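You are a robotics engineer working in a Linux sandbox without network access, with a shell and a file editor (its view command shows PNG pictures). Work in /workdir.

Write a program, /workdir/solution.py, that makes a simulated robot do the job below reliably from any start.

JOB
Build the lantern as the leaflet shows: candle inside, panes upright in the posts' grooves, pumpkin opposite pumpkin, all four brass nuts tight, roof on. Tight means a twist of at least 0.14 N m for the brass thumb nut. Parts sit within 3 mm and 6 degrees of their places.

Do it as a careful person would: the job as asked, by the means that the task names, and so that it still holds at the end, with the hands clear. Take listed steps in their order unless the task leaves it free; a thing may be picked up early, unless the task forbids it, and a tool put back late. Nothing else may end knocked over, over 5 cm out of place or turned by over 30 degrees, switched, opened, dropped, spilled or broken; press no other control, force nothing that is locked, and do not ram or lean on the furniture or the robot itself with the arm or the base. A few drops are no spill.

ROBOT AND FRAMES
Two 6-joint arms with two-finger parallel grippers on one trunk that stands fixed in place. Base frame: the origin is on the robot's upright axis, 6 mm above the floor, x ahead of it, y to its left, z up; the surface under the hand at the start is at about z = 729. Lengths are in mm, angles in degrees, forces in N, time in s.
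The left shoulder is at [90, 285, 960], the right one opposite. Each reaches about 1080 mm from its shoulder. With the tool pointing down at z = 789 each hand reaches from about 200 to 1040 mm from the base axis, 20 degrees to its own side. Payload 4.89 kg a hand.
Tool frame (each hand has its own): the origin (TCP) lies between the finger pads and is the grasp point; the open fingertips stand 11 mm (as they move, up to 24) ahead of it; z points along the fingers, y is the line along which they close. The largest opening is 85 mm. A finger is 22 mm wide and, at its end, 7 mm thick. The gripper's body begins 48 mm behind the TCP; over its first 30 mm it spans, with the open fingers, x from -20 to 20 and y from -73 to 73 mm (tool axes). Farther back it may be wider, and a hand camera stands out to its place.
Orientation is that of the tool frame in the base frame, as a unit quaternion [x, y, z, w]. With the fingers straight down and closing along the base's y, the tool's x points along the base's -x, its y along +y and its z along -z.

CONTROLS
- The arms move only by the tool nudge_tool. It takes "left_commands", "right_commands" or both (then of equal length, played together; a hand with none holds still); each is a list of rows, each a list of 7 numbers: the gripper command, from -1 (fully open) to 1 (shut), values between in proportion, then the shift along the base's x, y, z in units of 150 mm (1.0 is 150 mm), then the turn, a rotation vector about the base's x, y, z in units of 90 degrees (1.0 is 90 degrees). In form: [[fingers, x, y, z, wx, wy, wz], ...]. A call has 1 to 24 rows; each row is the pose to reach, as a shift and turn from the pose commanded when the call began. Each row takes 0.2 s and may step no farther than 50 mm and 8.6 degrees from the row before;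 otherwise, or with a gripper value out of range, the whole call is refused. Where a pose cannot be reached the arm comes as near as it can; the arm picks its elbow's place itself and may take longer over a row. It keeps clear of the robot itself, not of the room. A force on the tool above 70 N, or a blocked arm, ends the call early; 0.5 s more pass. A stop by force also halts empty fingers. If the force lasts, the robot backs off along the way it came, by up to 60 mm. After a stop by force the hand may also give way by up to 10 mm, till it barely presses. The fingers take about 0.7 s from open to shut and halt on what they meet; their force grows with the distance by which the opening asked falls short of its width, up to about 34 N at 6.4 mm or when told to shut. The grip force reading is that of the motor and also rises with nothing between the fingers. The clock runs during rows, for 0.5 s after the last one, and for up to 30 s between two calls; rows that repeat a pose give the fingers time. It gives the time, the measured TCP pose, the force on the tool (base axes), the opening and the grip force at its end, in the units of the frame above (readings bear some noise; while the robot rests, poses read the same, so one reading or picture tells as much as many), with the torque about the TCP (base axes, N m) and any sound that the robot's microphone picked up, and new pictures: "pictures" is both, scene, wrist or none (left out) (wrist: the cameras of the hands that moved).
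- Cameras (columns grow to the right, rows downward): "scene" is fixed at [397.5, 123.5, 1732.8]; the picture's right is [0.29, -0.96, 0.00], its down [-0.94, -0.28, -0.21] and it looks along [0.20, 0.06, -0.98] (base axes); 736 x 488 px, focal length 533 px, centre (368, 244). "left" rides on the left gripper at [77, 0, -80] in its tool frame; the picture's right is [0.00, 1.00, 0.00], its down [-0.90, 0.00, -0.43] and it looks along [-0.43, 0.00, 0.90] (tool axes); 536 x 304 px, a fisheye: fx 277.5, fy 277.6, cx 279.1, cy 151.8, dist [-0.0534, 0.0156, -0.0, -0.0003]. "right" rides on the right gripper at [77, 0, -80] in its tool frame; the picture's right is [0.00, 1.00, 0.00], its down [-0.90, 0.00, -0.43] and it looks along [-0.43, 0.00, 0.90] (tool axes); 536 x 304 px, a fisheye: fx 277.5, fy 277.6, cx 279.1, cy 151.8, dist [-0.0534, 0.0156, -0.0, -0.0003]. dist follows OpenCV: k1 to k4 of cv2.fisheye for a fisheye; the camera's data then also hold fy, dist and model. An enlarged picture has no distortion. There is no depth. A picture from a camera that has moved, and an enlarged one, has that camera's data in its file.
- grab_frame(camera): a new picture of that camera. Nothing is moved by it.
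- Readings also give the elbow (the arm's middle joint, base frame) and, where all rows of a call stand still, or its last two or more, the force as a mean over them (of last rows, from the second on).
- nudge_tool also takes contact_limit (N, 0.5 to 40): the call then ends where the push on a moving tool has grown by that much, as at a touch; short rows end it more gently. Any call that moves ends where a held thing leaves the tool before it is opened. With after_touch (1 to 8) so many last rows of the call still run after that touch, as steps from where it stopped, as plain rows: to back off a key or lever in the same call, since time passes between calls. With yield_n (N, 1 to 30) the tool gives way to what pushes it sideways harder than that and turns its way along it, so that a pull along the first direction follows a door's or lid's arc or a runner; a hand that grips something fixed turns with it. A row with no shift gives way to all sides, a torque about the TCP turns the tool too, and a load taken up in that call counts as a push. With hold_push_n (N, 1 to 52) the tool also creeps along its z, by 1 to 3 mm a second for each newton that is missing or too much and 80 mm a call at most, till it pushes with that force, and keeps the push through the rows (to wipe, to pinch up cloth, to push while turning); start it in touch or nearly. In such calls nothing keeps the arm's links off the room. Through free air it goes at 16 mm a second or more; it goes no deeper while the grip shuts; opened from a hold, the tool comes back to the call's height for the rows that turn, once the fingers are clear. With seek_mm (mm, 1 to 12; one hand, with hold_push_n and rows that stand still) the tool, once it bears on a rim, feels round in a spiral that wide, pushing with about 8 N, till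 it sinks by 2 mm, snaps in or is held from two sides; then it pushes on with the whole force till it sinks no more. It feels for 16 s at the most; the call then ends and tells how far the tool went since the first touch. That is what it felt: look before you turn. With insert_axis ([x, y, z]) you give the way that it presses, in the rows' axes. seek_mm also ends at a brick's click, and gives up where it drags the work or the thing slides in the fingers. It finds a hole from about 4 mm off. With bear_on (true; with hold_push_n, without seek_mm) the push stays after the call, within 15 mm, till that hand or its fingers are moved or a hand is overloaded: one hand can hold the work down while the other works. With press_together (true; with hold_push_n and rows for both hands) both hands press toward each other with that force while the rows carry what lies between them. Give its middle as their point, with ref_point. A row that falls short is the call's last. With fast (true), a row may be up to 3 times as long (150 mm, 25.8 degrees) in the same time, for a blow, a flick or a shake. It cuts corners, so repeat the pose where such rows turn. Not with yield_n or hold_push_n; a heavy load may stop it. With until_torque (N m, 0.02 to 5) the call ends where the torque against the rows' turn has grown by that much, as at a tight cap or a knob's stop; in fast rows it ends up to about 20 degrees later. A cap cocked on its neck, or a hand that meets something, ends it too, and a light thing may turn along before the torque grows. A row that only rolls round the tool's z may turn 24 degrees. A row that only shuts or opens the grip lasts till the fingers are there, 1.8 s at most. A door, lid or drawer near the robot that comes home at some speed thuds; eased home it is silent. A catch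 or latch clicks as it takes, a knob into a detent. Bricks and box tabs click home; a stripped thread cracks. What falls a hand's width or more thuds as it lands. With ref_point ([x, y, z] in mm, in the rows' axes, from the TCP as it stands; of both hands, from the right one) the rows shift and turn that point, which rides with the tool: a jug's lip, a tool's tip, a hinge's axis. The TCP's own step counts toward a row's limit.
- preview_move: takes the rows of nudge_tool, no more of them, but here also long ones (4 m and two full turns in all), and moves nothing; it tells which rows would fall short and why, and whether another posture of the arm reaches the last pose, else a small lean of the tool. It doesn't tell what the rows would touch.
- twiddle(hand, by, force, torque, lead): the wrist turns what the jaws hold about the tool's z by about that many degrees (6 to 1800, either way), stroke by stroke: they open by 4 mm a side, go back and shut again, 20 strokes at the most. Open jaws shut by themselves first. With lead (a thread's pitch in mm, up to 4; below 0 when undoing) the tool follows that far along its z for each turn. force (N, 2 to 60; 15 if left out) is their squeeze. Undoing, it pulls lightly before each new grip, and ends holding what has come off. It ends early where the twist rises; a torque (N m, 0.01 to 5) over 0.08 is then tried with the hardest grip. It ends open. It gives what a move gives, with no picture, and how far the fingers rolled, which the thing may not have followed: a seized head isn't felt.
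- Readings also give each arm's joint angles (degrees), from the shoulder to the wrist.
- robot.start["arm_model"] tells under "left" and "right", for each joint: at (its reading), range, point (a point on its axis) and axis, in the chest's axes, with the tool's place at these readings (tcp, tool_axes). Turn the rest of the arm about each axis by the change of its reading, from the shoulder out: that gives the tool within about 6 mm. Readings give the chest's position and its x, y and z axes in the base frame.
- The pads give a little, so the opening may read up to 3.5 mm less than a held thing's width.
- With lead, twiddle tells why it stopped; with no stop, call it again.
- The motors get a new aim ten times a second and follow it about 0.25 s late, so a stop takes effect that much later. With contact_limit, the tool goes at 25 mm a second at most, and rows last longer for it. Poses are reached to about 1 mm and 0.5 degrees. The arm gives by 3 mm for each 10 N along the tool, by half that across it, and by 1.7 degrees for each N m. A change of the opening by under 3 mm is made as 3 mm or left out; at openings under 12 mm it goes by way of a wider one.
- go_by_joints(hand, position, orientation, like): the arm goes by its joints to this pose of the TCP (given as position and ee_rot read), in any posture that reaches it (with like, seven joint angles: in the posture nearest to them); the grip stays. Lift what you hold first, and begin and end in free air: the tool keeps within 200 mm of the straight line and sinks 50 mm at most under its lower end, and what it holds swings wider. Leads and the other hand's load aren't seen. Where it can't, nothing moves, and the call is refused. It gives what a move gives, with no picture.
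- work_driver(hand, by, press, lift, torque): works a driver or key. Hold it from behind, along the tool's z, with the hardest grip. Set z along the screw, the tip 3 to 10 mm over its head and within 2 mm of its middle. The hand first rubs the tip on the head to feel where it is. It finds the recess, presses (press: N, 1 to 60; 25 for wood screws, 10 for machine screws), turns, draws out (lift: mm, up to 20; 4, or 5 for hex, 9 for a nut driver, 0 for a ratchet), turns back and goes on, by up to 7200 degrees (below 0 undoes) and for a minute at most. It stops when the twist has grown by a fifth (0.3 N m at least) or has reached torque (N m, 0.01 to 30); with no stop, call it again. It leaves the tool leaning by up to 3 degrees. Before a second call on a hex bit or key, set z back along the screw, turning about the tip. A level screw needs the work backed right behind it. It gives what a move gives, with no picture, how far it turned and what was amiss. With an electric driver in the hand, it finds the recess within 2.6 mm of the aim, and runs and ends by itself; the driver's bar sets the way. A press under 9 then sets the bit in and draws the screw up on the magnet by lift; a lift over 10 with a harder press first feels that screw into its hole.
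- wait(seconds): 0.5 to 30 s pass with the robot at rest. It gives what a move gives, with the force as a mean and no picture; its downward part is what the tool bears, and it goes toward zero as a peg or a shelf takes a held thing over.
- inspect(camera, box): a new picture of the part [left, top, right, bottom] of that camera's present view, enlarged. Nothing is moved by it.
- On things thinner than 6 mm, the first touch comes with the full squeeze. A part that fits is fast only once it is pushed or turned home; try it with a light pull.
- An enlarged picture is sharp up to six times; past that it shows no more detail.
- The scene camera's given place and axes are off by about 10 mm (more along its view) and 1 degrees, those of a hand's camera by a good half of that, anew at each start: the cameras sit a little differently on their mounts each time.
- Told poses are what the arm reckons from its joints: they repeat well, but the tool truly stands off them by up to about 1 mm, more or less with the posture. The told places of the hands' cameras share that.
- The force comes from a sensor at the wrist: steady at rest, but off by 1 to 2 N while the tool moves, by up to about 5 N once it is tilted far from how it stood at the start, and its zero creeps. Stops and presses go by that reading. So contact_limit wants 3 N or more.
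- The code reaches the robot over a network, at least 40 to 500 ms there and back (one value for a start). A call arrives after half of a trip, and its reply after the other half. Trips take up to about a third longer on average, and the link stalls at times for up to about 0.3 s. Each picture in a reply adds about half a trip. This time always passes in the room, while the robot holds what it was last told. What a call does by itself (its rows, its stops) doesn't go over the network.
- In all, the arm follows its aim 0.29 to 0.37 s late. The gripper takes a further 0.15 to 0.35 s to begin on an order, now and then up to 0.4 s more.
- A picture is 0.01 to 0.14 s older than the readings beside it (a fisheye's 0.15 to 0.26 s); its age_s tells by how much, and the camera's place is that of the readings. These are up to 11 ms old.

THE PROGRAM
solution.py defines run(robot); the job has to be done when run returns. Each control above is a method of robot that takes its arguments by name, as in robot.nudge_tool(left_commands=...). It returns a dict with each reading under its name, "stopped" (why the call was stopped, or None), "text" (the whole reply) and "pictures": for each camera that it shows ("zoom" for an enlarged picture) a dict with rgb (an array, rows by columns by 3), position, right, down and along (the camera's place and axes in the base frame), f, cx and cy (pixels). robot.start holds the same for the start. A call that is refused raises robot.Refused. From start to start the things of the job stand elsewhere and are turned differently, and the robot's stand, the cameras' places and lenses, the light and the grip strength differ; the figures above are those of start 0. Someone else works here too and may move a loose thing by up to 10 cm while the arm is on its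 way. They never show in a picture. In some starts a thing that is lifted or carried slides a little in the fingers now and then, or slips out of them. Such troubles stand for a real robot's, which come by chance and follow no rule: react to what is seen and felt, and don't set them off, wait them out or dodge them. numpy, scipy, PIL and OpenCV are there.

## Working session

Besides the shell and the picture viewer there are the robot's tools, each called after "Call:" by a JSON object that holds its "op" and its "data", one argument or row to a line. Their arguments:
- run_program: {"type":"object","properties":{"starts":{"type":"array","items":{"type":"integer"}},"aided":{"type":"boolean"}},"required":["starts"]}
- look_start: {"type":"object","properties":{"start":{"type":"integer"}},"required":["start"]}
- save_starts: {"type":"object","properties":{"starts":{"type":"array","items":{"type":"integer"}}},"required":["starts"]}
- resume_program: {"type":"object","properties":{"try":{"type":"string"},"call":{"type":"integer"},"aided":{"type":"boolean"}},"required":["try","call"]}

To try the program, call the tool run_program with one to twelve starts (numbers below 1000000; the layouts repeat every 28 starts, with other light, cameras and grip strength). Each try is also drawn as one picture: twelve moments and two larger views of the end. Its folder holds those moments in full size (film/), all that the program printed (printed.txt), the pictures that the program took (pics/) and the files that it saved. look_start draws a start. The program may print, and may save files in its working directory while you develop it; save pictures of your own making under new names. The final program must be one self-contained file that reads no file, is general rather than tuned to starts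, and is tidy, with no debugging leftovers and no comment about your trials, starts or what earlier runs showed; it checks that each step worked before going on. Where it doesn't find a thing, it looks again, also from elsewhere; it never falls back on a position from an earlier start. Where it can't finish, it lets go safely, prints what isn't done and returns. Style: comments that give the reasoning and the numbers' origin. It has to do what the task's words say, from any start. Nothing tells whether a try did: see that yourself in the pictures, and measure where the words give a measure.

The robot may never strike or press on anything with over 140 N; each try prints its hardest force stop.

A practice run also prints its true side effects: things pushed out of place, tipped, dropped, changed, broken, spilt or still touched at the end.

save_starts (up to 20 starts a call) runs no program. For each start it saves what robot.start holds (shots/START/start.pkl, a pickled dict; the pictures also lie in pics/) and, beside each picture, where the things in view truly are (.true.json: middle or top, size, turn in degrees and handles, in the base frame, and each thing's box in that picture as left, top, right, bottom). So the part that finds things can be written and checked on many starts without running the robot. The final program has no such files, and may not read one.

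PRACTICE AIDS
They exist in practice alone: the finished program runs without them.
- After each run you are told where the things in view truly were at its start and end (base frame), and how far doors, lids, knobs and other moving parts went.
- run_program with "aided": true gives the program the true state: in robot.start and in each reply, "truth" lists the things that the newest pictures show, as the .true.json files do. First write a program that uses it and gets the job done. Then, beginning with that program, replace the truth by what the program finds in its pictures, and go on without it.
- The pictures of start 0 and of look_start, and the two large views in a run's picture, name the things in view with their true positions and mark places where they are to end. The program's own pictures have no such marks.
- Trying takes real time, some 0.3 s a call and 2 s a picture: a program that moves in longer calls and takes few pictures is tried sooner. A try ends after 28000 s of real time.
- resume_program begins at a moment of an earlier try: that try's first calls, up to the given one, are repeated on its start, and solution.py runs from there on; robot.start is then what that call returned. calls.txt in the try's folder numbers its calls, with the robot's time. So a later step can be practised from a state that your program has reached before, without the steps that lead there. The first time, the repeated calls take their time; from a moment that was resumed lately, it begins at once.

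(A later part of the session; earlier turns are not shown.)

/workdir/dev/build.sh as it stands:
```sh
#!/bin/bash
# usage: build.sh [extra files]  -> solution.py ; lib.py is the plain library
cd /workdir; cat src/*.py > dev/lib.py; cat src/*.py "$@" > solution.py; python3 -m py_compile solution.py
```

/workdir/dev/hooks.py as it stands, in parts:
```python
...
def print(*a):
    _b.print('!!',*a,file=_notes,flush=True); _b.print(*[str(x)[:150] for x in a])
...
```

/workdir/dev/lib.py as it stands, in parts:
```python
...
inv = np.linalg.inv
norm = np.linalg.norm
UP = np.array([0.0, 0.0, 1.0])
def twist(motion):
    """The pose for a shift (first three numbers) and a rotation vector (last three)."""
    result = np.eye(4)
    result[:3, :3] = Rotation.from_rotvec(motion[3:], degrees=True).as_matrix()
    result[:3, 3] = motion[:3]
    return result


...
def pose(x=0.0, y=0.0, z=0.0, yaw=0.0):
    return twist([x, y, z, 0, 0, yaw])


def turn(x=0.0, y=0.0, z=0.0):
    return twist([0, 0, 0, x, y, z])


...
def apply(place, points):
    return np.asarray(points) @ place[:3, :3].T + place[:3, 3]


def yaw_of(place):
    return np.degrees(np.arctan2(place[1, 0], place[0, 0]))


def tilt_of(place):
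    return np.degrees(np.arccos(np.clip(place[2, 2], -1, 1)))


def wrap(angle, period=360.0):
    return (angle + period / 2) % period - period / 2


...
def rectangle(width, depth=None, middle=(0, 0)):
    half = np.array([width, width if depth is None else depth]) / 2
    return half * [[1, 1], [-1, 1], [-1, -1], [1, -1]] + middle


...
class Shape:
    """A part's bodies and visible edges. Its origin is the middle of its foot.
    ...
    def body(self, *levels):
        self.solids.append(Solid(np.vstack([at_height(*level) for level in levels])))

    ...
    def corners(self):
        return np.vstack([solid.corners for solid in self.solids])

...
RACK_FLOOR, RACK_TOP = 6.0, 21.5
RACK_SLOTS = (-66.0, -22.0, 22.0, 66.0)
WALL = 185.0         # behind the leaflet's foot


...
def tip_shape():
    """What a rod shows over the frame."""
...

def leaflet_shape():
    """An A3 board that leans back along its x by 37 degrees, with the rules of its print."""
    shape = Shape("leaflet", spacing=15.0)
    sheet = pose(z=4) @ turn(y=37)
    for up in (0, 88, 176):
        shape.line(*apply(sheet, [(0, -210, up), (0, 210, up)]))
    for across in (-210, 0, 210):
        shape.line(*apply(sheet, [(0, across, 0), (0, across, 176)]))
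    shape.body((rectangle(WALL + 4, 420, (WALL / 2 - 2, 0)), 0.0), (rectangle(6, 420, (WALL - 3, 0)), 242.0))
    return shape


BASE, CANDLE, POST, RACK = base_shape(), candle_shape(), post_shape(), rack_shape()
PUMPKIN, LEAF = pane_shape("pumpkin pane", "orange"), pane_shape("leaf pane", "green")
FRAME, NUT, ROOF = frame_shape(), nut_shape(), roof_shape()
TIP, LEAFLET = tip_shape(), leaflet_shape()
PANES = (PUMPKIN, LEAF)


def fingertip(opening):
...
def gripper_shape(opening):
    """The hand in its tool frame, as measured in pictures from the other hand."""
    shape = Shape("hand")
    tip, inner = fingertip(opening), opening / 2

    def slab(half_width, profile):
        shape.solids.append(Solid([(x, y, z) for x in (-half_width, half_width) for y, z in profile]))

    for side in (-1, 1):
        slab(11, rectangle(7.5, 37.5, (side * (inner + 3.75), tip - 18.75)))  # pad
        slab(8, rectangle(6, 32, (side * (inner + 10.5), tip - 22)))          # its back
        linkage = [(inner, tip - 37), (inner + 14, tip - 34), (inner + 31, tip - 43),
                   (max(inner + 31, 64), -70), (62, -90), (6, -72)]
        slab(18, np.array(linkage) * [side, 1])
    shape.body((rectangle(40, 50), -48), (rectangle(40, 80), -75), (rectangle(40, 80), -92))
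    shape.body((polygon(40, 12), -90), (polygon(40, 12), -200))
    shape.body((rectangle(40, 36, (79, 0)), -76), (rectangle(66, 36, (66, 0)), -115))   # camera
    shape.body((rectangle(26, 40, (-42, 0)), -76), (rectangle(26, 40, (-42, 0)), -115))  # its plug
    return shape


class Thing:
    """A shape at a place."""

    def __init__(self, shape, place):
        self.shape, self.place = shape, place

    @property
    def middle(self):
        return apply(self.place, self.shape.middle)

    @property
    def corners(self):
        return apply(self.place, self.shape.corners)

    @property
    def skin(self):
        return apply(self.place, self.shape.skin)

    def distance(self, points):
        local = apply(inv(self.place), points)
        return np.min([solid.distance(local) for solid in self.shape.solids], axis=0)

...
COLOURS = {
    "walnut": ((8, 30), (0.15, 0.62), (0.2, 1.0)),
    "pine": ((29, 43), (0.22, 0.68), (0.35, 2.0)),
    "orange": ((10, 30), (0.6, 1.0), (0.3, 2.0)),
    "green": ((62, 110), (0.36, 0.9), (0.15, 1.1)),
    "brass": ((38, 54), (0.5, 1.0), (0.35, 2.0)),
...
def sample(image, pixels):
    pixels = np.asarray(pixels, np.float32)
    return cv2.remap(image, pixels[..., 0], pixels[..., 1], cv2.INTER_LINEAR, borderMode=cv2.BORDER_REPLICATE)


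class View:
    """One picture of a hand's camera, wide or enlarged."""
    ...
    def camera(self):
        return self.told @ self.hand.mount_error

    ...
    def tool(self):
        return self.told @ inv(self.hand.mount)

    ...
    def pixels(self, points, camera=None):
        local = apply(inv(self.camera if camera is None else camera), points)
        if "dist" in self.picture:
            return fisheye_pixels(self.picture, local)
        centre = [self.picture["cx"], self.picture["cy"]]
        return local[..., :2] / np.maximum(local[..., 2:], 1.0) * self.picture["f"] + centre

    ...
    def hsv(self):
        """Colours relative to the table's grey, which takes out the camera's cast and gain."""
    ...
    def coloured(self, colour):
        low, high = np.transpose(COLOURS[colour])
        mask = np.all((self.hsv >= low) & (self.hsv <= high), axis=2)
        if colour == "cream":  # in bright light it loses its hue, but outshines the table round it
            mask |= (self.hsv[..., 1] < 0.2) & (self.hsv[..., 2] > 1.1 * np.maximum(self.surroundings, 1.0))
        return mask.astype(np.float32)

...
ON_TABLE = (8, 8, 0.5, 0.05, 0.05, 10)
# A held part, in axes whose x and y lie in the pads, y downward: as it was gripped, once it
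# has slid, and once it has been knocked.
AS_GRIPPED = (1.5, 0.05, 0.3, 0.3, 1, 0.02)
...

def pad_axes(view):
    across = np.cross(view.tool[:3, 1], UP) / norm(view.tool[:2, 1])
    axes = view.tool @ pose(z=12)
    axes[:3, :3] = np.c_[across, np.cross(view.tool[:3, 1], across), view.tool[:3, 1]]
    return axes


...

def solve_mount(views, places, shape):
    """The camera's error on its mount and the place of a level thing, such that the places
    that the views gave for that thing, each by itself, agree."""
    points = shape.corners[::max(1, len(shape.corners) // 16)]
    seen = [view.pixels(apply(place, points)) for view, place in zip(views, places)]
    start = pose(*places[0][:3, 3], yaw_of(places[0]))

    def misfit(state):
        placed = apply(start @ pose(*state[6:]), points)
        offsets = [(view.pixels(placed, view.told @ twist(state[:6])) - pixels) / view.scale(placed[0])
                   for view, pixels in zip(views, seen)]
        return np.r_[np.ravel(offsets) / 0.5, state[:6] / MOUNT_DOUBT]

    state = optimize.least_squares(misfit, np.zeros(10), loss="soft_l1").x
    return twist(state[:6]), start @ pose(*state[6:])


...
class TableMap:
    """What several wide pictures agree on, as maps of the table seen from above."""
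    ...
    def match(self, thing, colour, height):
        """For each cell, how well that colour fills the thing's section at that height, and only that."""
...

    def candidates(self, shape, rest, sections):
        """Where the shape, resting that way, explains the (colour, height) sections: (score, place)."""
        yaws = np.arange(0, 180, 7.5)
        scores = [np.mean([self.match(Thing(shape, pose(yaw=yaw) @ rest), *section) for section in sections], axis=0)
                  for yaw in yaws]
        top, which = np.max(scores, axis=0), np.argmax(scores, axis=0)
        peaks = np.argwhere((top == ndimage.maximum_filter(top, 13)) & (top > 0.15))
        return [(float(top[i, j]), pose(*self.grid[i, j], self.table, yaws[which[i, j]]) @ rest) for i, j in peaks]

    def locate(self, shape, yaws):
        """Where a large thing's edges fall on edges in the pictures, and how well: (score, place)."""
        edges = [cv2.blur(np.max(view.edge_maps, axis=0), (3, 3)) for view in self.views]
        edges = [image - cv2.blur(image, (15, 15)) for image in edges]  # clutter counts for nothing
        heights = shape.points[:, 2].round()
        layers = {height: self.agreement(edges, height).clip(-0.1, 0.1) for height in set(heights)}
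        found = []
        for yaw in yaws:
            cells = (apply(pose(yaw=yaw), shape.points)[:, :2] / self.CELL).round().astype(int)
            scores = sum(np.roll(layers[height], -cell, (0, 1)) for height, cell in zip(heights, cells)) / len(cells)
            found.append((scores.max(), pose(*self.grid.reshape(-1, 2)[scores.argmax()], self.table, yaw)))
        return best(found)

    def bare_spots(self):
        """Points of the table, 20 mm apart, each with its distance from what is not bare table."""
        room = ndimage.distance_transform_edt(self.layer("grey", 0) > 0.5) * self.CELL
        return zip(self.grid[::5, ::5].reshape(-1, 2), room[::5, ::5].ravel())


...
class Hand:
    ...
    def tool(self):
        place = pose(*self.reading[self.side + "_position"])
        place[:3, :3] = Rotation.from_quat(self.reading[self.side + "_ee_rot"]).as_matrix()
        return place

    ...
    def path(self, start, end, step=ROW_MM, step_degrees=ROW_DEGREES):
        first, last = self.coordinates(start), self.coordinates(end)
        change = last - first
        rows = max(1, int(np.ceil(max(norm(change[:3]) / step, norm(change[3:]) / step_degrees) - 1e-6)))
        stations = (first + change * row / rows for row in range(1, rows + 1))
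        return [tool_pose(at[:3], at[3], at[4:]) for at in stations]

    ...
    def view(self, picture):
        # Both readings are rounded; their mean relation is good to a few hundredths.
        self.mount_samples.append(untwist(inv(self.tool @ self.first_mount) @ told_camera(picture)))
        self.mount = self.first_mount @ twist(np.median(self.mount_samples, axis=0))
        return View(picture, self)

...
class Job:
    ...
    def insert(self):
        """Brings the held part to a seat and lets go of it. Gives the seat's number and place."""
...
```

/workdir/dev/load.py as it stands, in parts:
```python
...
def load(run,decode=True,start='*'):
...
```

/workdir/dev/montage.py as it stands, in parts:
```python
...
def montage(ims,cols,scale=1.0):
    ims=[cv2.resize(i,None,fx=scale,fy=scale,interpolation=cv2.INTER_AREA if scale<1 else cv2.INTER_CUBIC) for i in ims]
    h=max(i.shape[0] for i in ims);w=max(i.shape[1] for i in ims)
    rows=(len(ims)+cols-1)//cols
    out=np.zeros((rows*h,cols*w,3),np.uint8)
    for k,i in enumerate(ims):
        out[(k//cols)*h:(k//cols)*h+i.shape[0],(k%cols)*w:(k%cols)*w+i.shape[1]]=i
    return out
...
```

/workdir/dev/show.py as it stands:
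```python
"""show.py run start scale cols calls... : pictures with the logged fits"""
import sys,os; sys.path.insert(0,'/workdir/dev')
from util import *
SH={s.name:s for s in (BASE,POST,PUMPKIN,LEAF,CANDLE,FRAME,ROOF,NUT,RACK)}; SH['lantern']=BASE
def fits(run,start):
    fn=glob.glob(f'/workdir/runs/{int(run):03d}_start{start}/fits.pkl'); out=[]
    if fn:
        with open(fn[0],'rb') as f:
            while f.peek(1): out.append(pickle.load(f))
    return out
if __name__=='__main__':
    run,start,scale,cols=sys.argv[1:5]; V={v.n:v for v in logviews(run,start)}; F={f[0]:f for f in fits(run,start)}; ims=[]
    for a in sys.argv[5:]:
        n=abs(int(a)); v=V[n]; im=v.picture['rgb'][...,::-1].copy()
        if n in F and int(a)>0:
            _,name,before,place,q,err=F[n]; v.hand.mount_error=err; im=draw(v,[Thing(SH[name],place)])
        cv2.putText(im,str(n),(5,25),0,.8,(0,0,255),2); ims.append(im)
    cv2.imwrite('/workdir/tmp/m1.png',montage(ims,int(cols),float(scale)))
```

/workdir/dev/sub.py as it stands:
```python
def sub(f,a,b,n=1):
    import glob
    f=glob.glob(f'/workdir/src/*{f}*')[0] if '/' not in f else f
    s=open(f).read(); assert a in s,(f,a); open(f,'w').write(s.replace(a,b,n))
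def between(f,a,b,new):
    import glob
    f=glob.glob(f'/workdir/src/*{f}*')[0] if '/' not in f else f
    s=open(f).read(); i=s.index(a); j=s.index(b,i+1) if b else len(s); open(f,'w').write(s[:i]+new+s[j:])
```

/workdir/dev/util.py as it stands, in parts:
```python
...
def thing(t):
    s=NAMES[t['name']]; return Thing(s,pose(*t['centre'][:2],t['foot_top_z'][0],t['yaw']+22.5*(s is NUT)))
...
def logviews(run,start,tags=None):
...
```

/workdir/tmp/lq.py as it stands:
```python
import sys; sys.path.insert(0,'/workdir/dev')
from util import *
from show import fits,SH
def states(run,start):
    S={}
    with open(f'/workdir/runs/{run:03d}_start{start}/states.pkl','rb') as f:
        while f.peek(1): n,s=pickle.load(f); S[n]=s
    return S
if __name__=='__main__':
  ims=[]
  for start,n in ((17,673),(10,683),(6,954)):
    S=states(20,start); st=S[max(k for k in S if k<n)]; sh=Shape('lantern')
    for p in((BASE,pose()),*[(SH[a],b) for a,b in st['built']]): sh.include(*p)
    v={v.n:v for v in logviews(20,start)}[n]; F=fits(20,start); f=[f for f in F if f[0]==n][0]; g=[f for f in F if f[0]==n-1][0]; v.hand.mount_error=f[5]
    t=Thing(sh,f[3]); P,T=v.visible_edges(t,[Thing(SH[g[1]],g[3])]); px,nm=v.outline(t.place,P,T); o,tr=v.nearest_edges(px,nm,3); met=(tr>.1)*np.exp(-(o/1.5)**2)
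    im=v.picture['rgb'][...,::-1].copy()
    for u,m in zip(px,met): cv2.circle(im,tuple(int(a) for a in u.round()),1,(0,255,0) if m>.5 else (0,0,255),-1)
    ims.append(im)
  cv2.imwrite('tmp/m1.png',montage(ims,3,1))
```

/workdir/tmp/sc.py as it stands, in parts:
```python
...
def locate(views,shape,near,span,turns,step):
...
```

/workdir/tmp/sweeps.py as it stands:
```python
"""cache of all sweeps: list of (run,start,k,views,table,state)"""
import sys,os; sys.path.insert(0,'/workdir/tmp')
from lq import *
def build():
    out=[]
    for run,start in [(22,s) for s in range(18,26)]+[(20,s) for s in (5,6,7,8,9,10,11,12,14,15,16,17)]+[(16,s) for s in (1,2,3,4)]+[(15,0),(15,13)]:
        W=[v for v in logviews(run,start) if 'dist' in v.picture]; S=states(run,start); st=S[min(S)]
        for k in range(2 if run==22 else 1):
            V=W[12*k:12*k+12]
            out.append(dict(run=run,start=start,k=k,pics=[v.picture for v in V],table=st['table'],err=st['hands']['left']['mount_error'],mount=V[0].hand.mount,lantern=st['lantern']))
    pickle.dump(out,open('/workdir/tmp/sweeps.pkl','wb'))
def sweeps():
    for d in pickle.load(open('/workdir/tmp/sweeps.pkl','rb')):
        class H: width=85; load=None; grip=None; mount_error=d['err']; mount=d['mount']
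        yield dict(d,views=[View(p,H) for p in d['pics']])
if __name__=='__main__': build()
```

View /workdir/tmp/m1.png

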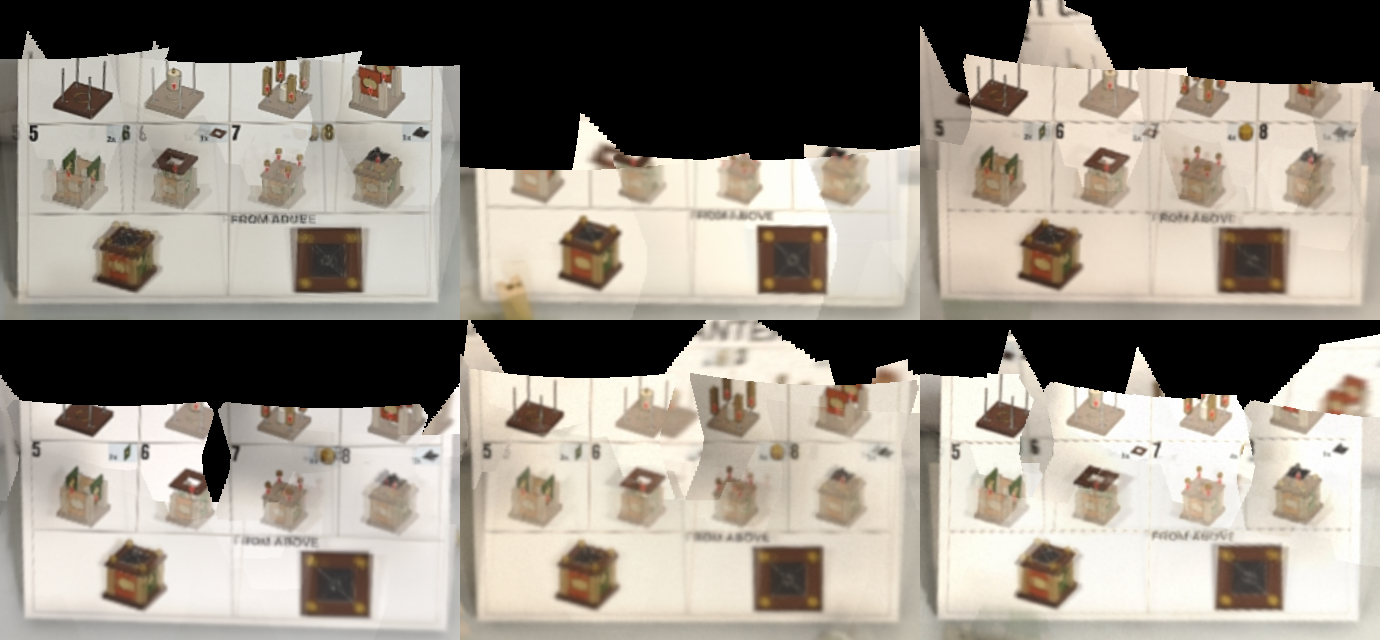

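```bash
cd /workdir && cat > tmp/x.py <<'E'
import sys; sys.path.insert(0,'/workdir/tmp')
from sweeps import *
E={18:(790,252,2),19:(816,195,3.5),20:(809,234,5.5),21:(785,210,2),22:(809,220,4),23:(799,277,2),24:(964,449,-5.5),25:(805,220,8),5:(802,68,-2),6:(786,65,1),7:(839,242,6),8:(810,75,-4),9:(796,151,3),10:(804,191,1),11:(790,98,3),12:(778,225,5),14:(813,257,3),15:(790,174,1),16:(793,285,10),17:(779,197,-1),1:(788,85,1),2:(800,201,-2),3:(808,269,4),4:(779,203,10),0:(804,212,1),13:(807,157,-3)}
pickle.dump(E,open('tmp/leaflets.pkl','wb'))
lib.COLOURS['dark']=((0,360),(0,1),(0,.75))
P=Shape('p')
for y in(-101,101): P.body((rectangle(58,64,(25,y)),30),(rectangle(58,64,(25,y)),40))
for n,d in enumerate(sweeps()):
    if d['k']: continue
    M=TableMap(d['views'],d['table']); yaws=np.arange(-20,20.1)
    S=np.array([M.match(Thing(P,pose(yaw=a)),'dark',37) for a in yaws]); k,i,j=np.unravel_index(S.argmax(),S.shape); far=norm(M.grid-M.grid[i,j],axis=2)>35
    print(d['start'],f'{S.max():.2f} {(S*far).max():.2f}',(np.r_[M.grid[i,j],yaws[k]]-E[d['start']]).round(),end=' | ')
E
python3 tmp/x.py
```

```text
18 0.63 0.50 [-0.  4. -1.] | 19 0.66 0.38 [ 2. -0. -2.] | 20 0.66 0.52 [ 2.  0. -0.] | 21 0.67 0.43 [ 0.  2. -1.] | 22 0.66 0.38 [ 4.  4. -1.] | 23 0.62 0.36 [ 0.  4. -2.] | 24 0.54 0.53 [-8. -0. -2.] | 25 0.65 0.38 [ 4. -0. -2.] | 5 0.63 0.39 [ 4.  4. -1.] | 6 0.73 0.50 [-0. -4. -2.] | 7 0.64 0.43 [ 0.  4. -1.] | 8 0.68 0.39 [-0.  4. -1.] | 9 0.66 0.39 [-0.  4.  0.] | 10 0.64 0.39 [4. 4. 0.] | 11 0.64 0.39 [ 4.  4. -1.] | 12 0.63 0.59 [  24. -196.    4.] | 14 0.63 0.39 [-0. -0.  0.] | 15 0.65 0.39 [ 4.  4. -2.] | 16 0.61 0.45 [ 4.  4. -2.] | 17 0.59 0.52 [-0. -0. -3.] | 1 0.66 0.38 [ 4.  8. -1.] | 2 0.65 0.45 [-0. -0. -1.] | 3 0.67 0.41 [ 0.  0. -1.] | 4 0.62 0.38 [ 4.  4.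 -1.] | 0 0.65 0.42 [ 0. -0.  0.] | 13 0.65 0.42 [-0.  0.  0.] | 
```

```bash
cd /workdir && cat > tmp/x.py <<'E'
import sys; sys.path.insert(0,'/workdir/tmp')
from sweeps import *
E=pickle.load(open('tmp/leaflets.pkl','rb'))
_c=View.coloured
View.coloured=lambda v,c: (v.hsv[...,2]<.86*v.surroundings).astype(np.float32) if c=='dark' else _c(v,c)
P=Shape('p')
for up,size,cols in((41,64,(-100,100)),(122,46,(-150,-50,50,150))):
    x,_,z=apply(pose(z=4)@turn(y=37),[0,0,up]); print(x,z)
    for y in cols: P.body((rectangle(size,size,(x,y)),z-5),(rectangle(size,size,(x,y)),z+5))
for n,d in enumerate(sweeps()):
    if d['k']: continue
    M=TableMap(d['views'],d['table']); yaws=np.arange(-20,20.1)
    S=np.array([M.match(Thing(P,pose(yaw=a)),'dark',37)+M.match(Thing(P,pose(yaw=a)),'dark',101) for a in yaws])/2; k,i,j=np.unravel_index(S.argmax(),S.shape); far=norm(M.grid-M.grid[i,j],axis=2)>35
    print(d['start'],f'{S.max():.2f} {(S*far).max():.2f}',(np.r_[M.grid[i,j],yaws[k]]-E[d['start']]).round(),end=' | ')
E
python3 tmp/x.py
```

```text
24.67441594923398 36.74405591193901
73.42143282454988 101.43353222576972
18 0.58 0.30 [-0.  4.  0.] | 19 0.61 0.37 [-2. -0. -2.] | 20 0.61 0.32 [2. 0. 0.] | 21 0.62 0.35 [-4. -2.  0.] | 22 0.60 0.32 [-0.  4.  0.] | 23 0.60 0.36 [-4.  4. -2.] | 24 0.57 0.38 [-8. -0. -0.] | 25 0.61 0.31 [ 0. -0. -1.] | 5 0.61 0.32 [0. 4. 0.] | 6 0.65 0.35 [-0. -4. -2.] | 7 0.63 0.38 [0. 0. 0.] | 8 0.63 0.33 [-0. -0.  0.] | 9 0.63 0.36 [-0.  0.  1.] | 10 0.61 0.36 [ 0. -0.  1.] | 11 0.60 0.31 [0. 0. 1.] | 12 0.58 0.43 [ 0. -0.  0.] | 14 0.61 0.32 [-0. -0. -1.] | 15 0.58 0.35 [ 0.  4. -1.] | 16 0.58 0.30 [4. 4. 0.] | 17 0.58 0.38 [-4. -0. -1.] | 1 0.63 0.33 [ 0.  4. -1.] | 2 0.62 0.34 [-0. -0.  0.] | 3 0.62 0.34 [0. 0. 0.] | 4 0.58 0.31 [ 0.  4. -1.] | 0 0.62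 0.33 [ 0. -0.  1.] | 13 0.59 0.31 [-0.  0.  1.] | 
```

```bash
cd /workdir
cat > tmp/x.py <<'E'
import sys; sys.path.insert(0,'/workdir/tmp')
from lq import *
ims=[]
for s,rng in ((19,(152,160)),(25,(170,178)),(21,(182,190)),(23,(177,185)),(25,(178,186)),(25,(186,194)),(19,(144,152))):
    for v in logviews(22,s,['odd']):
        if rng[0]<=v.n<rng[1]:
            im=v.picture['rgb'][...,::-1].copy(); cv2.putText(im,f'{s}/{v.n}',(5,35),0,1.2,(0,0,255),2); ims.append(im)
cv2.imwrite('tmp/m1.png',montage(ims,8,.37))
E
python3 tmp/x.py
```

```text
(no output)
```

View /workdir/tmp/m1.png

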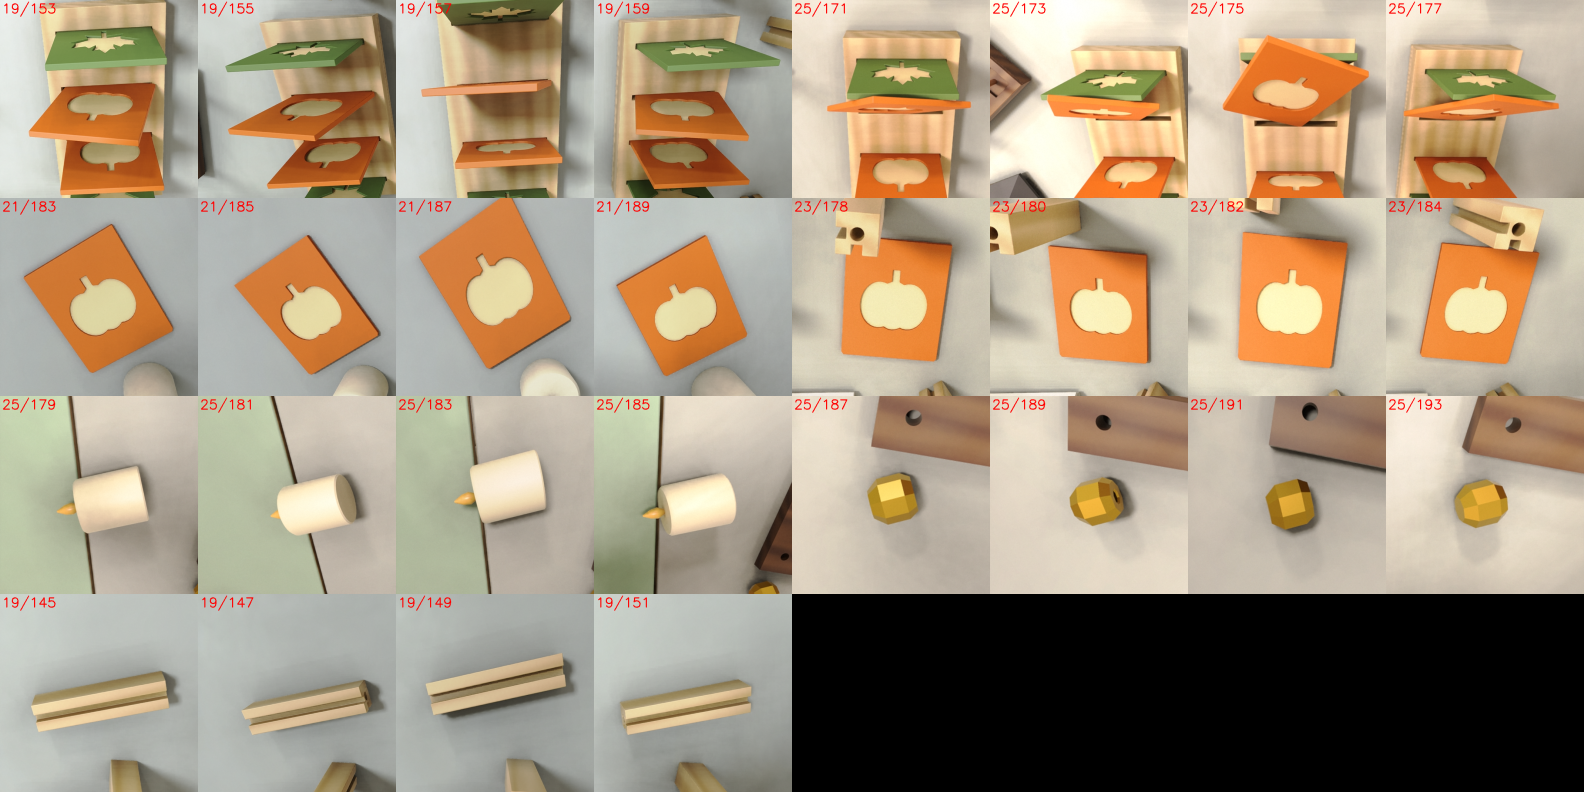

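```bash
cd /workdir && cp -r src tmp/src_022 && cat > tmp/edit1.py <<'E'
from sub import sub, between
# ---- geometry
sub('10_','''WALL = 185.0         # behind the leaflet's foot
''','')
sub('10_','''RACK_SLOTS = (-66.0, -22.0, 22.0, 66.0)
''','')
between('10_','def leaflet_shape():','BASE, CANDLE, POST','''def leaflet_shape():
    """Level sections through the pictures in its two lower rows; it leans back along its x."""
    shape = Shape("leaflet")
    for x, z, size, columns in ((25, 37, 64, (-100, 100)), (73, 101, 46, (-150, -50, 50, 150))):
        for outline in (rectangle(size, middle=(x, y)) for y in columns):
            shape.body((outline, z - 5), (outline, z + 5))
    return shape


def corner_shape():
    """The leaflet's A3 board, with 6 mm to spare, and the walls behind it and at its left."""
    shape = Shape("corner")
    shape.body((rectangle(196, 432, (90, 0)), 0.0), (rectangle(12, 432, (182, 0)), 248.0))
    for wall in (rectangle(400, 3000, (370, 0)), rectangle(3000, 400, (0, 740))):
        shape.body((wall, -500.0), (wall, 1500.0))
    return shape


''')
sub('10_','TIP, LEAFLET = tip_shape(), leaflet_shape()','TIP, LEAFLET, CORNER = tip_shape(), leaflet_shape(), corner_shape()')
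sub('10_','''    shape.body((rectangle(40, 36, (79, 0)), -76), (rectangle(66, 36, (66, 0)), -115))   # camera''',
'''    shape.body((rectangle(46, 44, (82, 0)), -72), (rectangle(72, 44, (69, 0)), -115))   # camera, with a margin''')
sub('10_','''def wrap(angle''','''def tilted_like(model, place):
    """That place, with exactly the tilt of the model."""
    return pose(*place[:3, 3], yaw_of(place @ inv(model))) @ pose(*-model[:3, 3]) @ model


def wrap(angle''')
sub('10_','''    @property
    def skin(self):
        return apply(self.place, self.shape.skin)
''','''    @property
    def skin(self):
        return apply(self.place, self.shape.skin)

    @property
    def upright(self):
        return tilt_of(self.place) < 3
''')
# ---- views
sub('20_','''        low, high = np.transpose(COLOURS[colour])
''','''        if colour == "print":
            return (self.hsv[..., 2] < 0.86 * self.surroundings).astype(np.float32)
        low, high = np.transpose(COLOURS[colour])
''')
between('25_','    def locate(self','    def bare_spots','')
sub('25_','''    def candidates(self, shape, rest, sections):
        """Where the shape, resting that way, explains the (colour, height) sections: (score, place)."""
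        yaws = np.arange(0, 180, 7.5)
''','''    def candidates(self, shape, rest, sections, yaws):
        """Where the shape, resting that way, explains the (colour, height) sections: (score, place)."""
''')
sub('25_','''def pad_axes(view):
    across = np.cross(view.tool[:3, 1], UP) / norm(view.tool[:2, 1])
    axes = view.tool @ pose(z=12)
    axes[:3, :3] = np.c_[across, np.cross(view.tool[:3, 1], across), view.tool[:3, 1]]
    return axes
''','''def pad_axes(tool):
    """Axes between the pads: x level, y as nearly downward as it can be, z the line of closing."""
    across = np.cross(tool[:3, 1], UP) / norm(tool[:2, 1])
    axes = tool @ pose(z=12)
    axes[:3, :3] = np.c_[across, np.cross(tool[:3, 1], across), tool[:3, 1]]
    return axes
''')
sub('25_','pad_axes(view)\n    starts','pad_axes(view.tool)\n    starts')
sub('25_','''# A held part, in axes whose x and y lie in the pads, y downward: as it was gripped, once it
# has slid, and once it has been knocked.''','''# A held part, in the pads' axes: as it was gripped, once it has slid, and once it has been knocked.''')
between('25_','def solve_mount','    def misfit','''def solve_mount(views, places, thing):
    """The camera's error on its mount and the place of a thing of known tilt, such that the
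    places that the views gave for that thing, each by itself, agree."""
    points = thing.shape.corners[::max(1, len(thing.shape.corners) // 16)]
    seen = [view.pixels(apply(place, points)) for view, place in zip(views, places)]

    def moved(change):
        return pose(*thing.middle) @ pose(*change) @ pose(*-thing.middle) @ thing.place

''')
sub('25_','placed = apply(start @ pose(*state[6:]), points)','placed = apply(moved(state[6:]), points)')
sub('25_','return twist(state[:6]), start @ pose(*state[6:])','return twist(state[:6]), moved(state[6:])')
E
PYTHONPATH=dev python3 tmp/edit1.py && dev/build.sh && cat > tmp/x.py <<'E'
import sys; sys.path.insert(0,'/workdir/tmp')
from lq import *
# motif profiles from racked panes
acc={}; ims=[]
for start in (5,6,10,11,14,15,16,17):
    V={v.n:v for v in logviews(20,start)}
    for n,name,before,place,q,err in fits(20,start):
        if 'pane' in name and q>.7 and n in V:
            v=V[n]; v.hand.mount_error=err; e=apply(inv(place),v.camera[:3,3])-[0,0,43]; c=abs(e[1])/norm(e)
            if c>.38 and place[2,3]<745+12 and v.opening>80:
                g=np.moveaxis(np.mgrid[86:0:-.5,-34:34:.5],0,-1); px=v.pixels(apply(place,np.dstack([g[...,1],np.full(g.shape[:2],2*np.sign(e[1])),g[...,0]])))
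                m=1-sample(v.coloured(SH[name].colour),px); m[:20]=m[-30:]=0; m[:,:12]=m[:,-12:]=0
                im=sample(v.picture['rgb'],px)[...,::-1].copy(); cv2.putText(im,f'{(m*g[...,0]).sum()/m.sum()-43:.1f}',(3,18),0,.6,(255,0,0),2); ims.append(im)
cv2.imwrite('tmp/m1.png',montage(ims[:20],10,1))
E
python3 tmp/x.py
```

```text
(no output)
```

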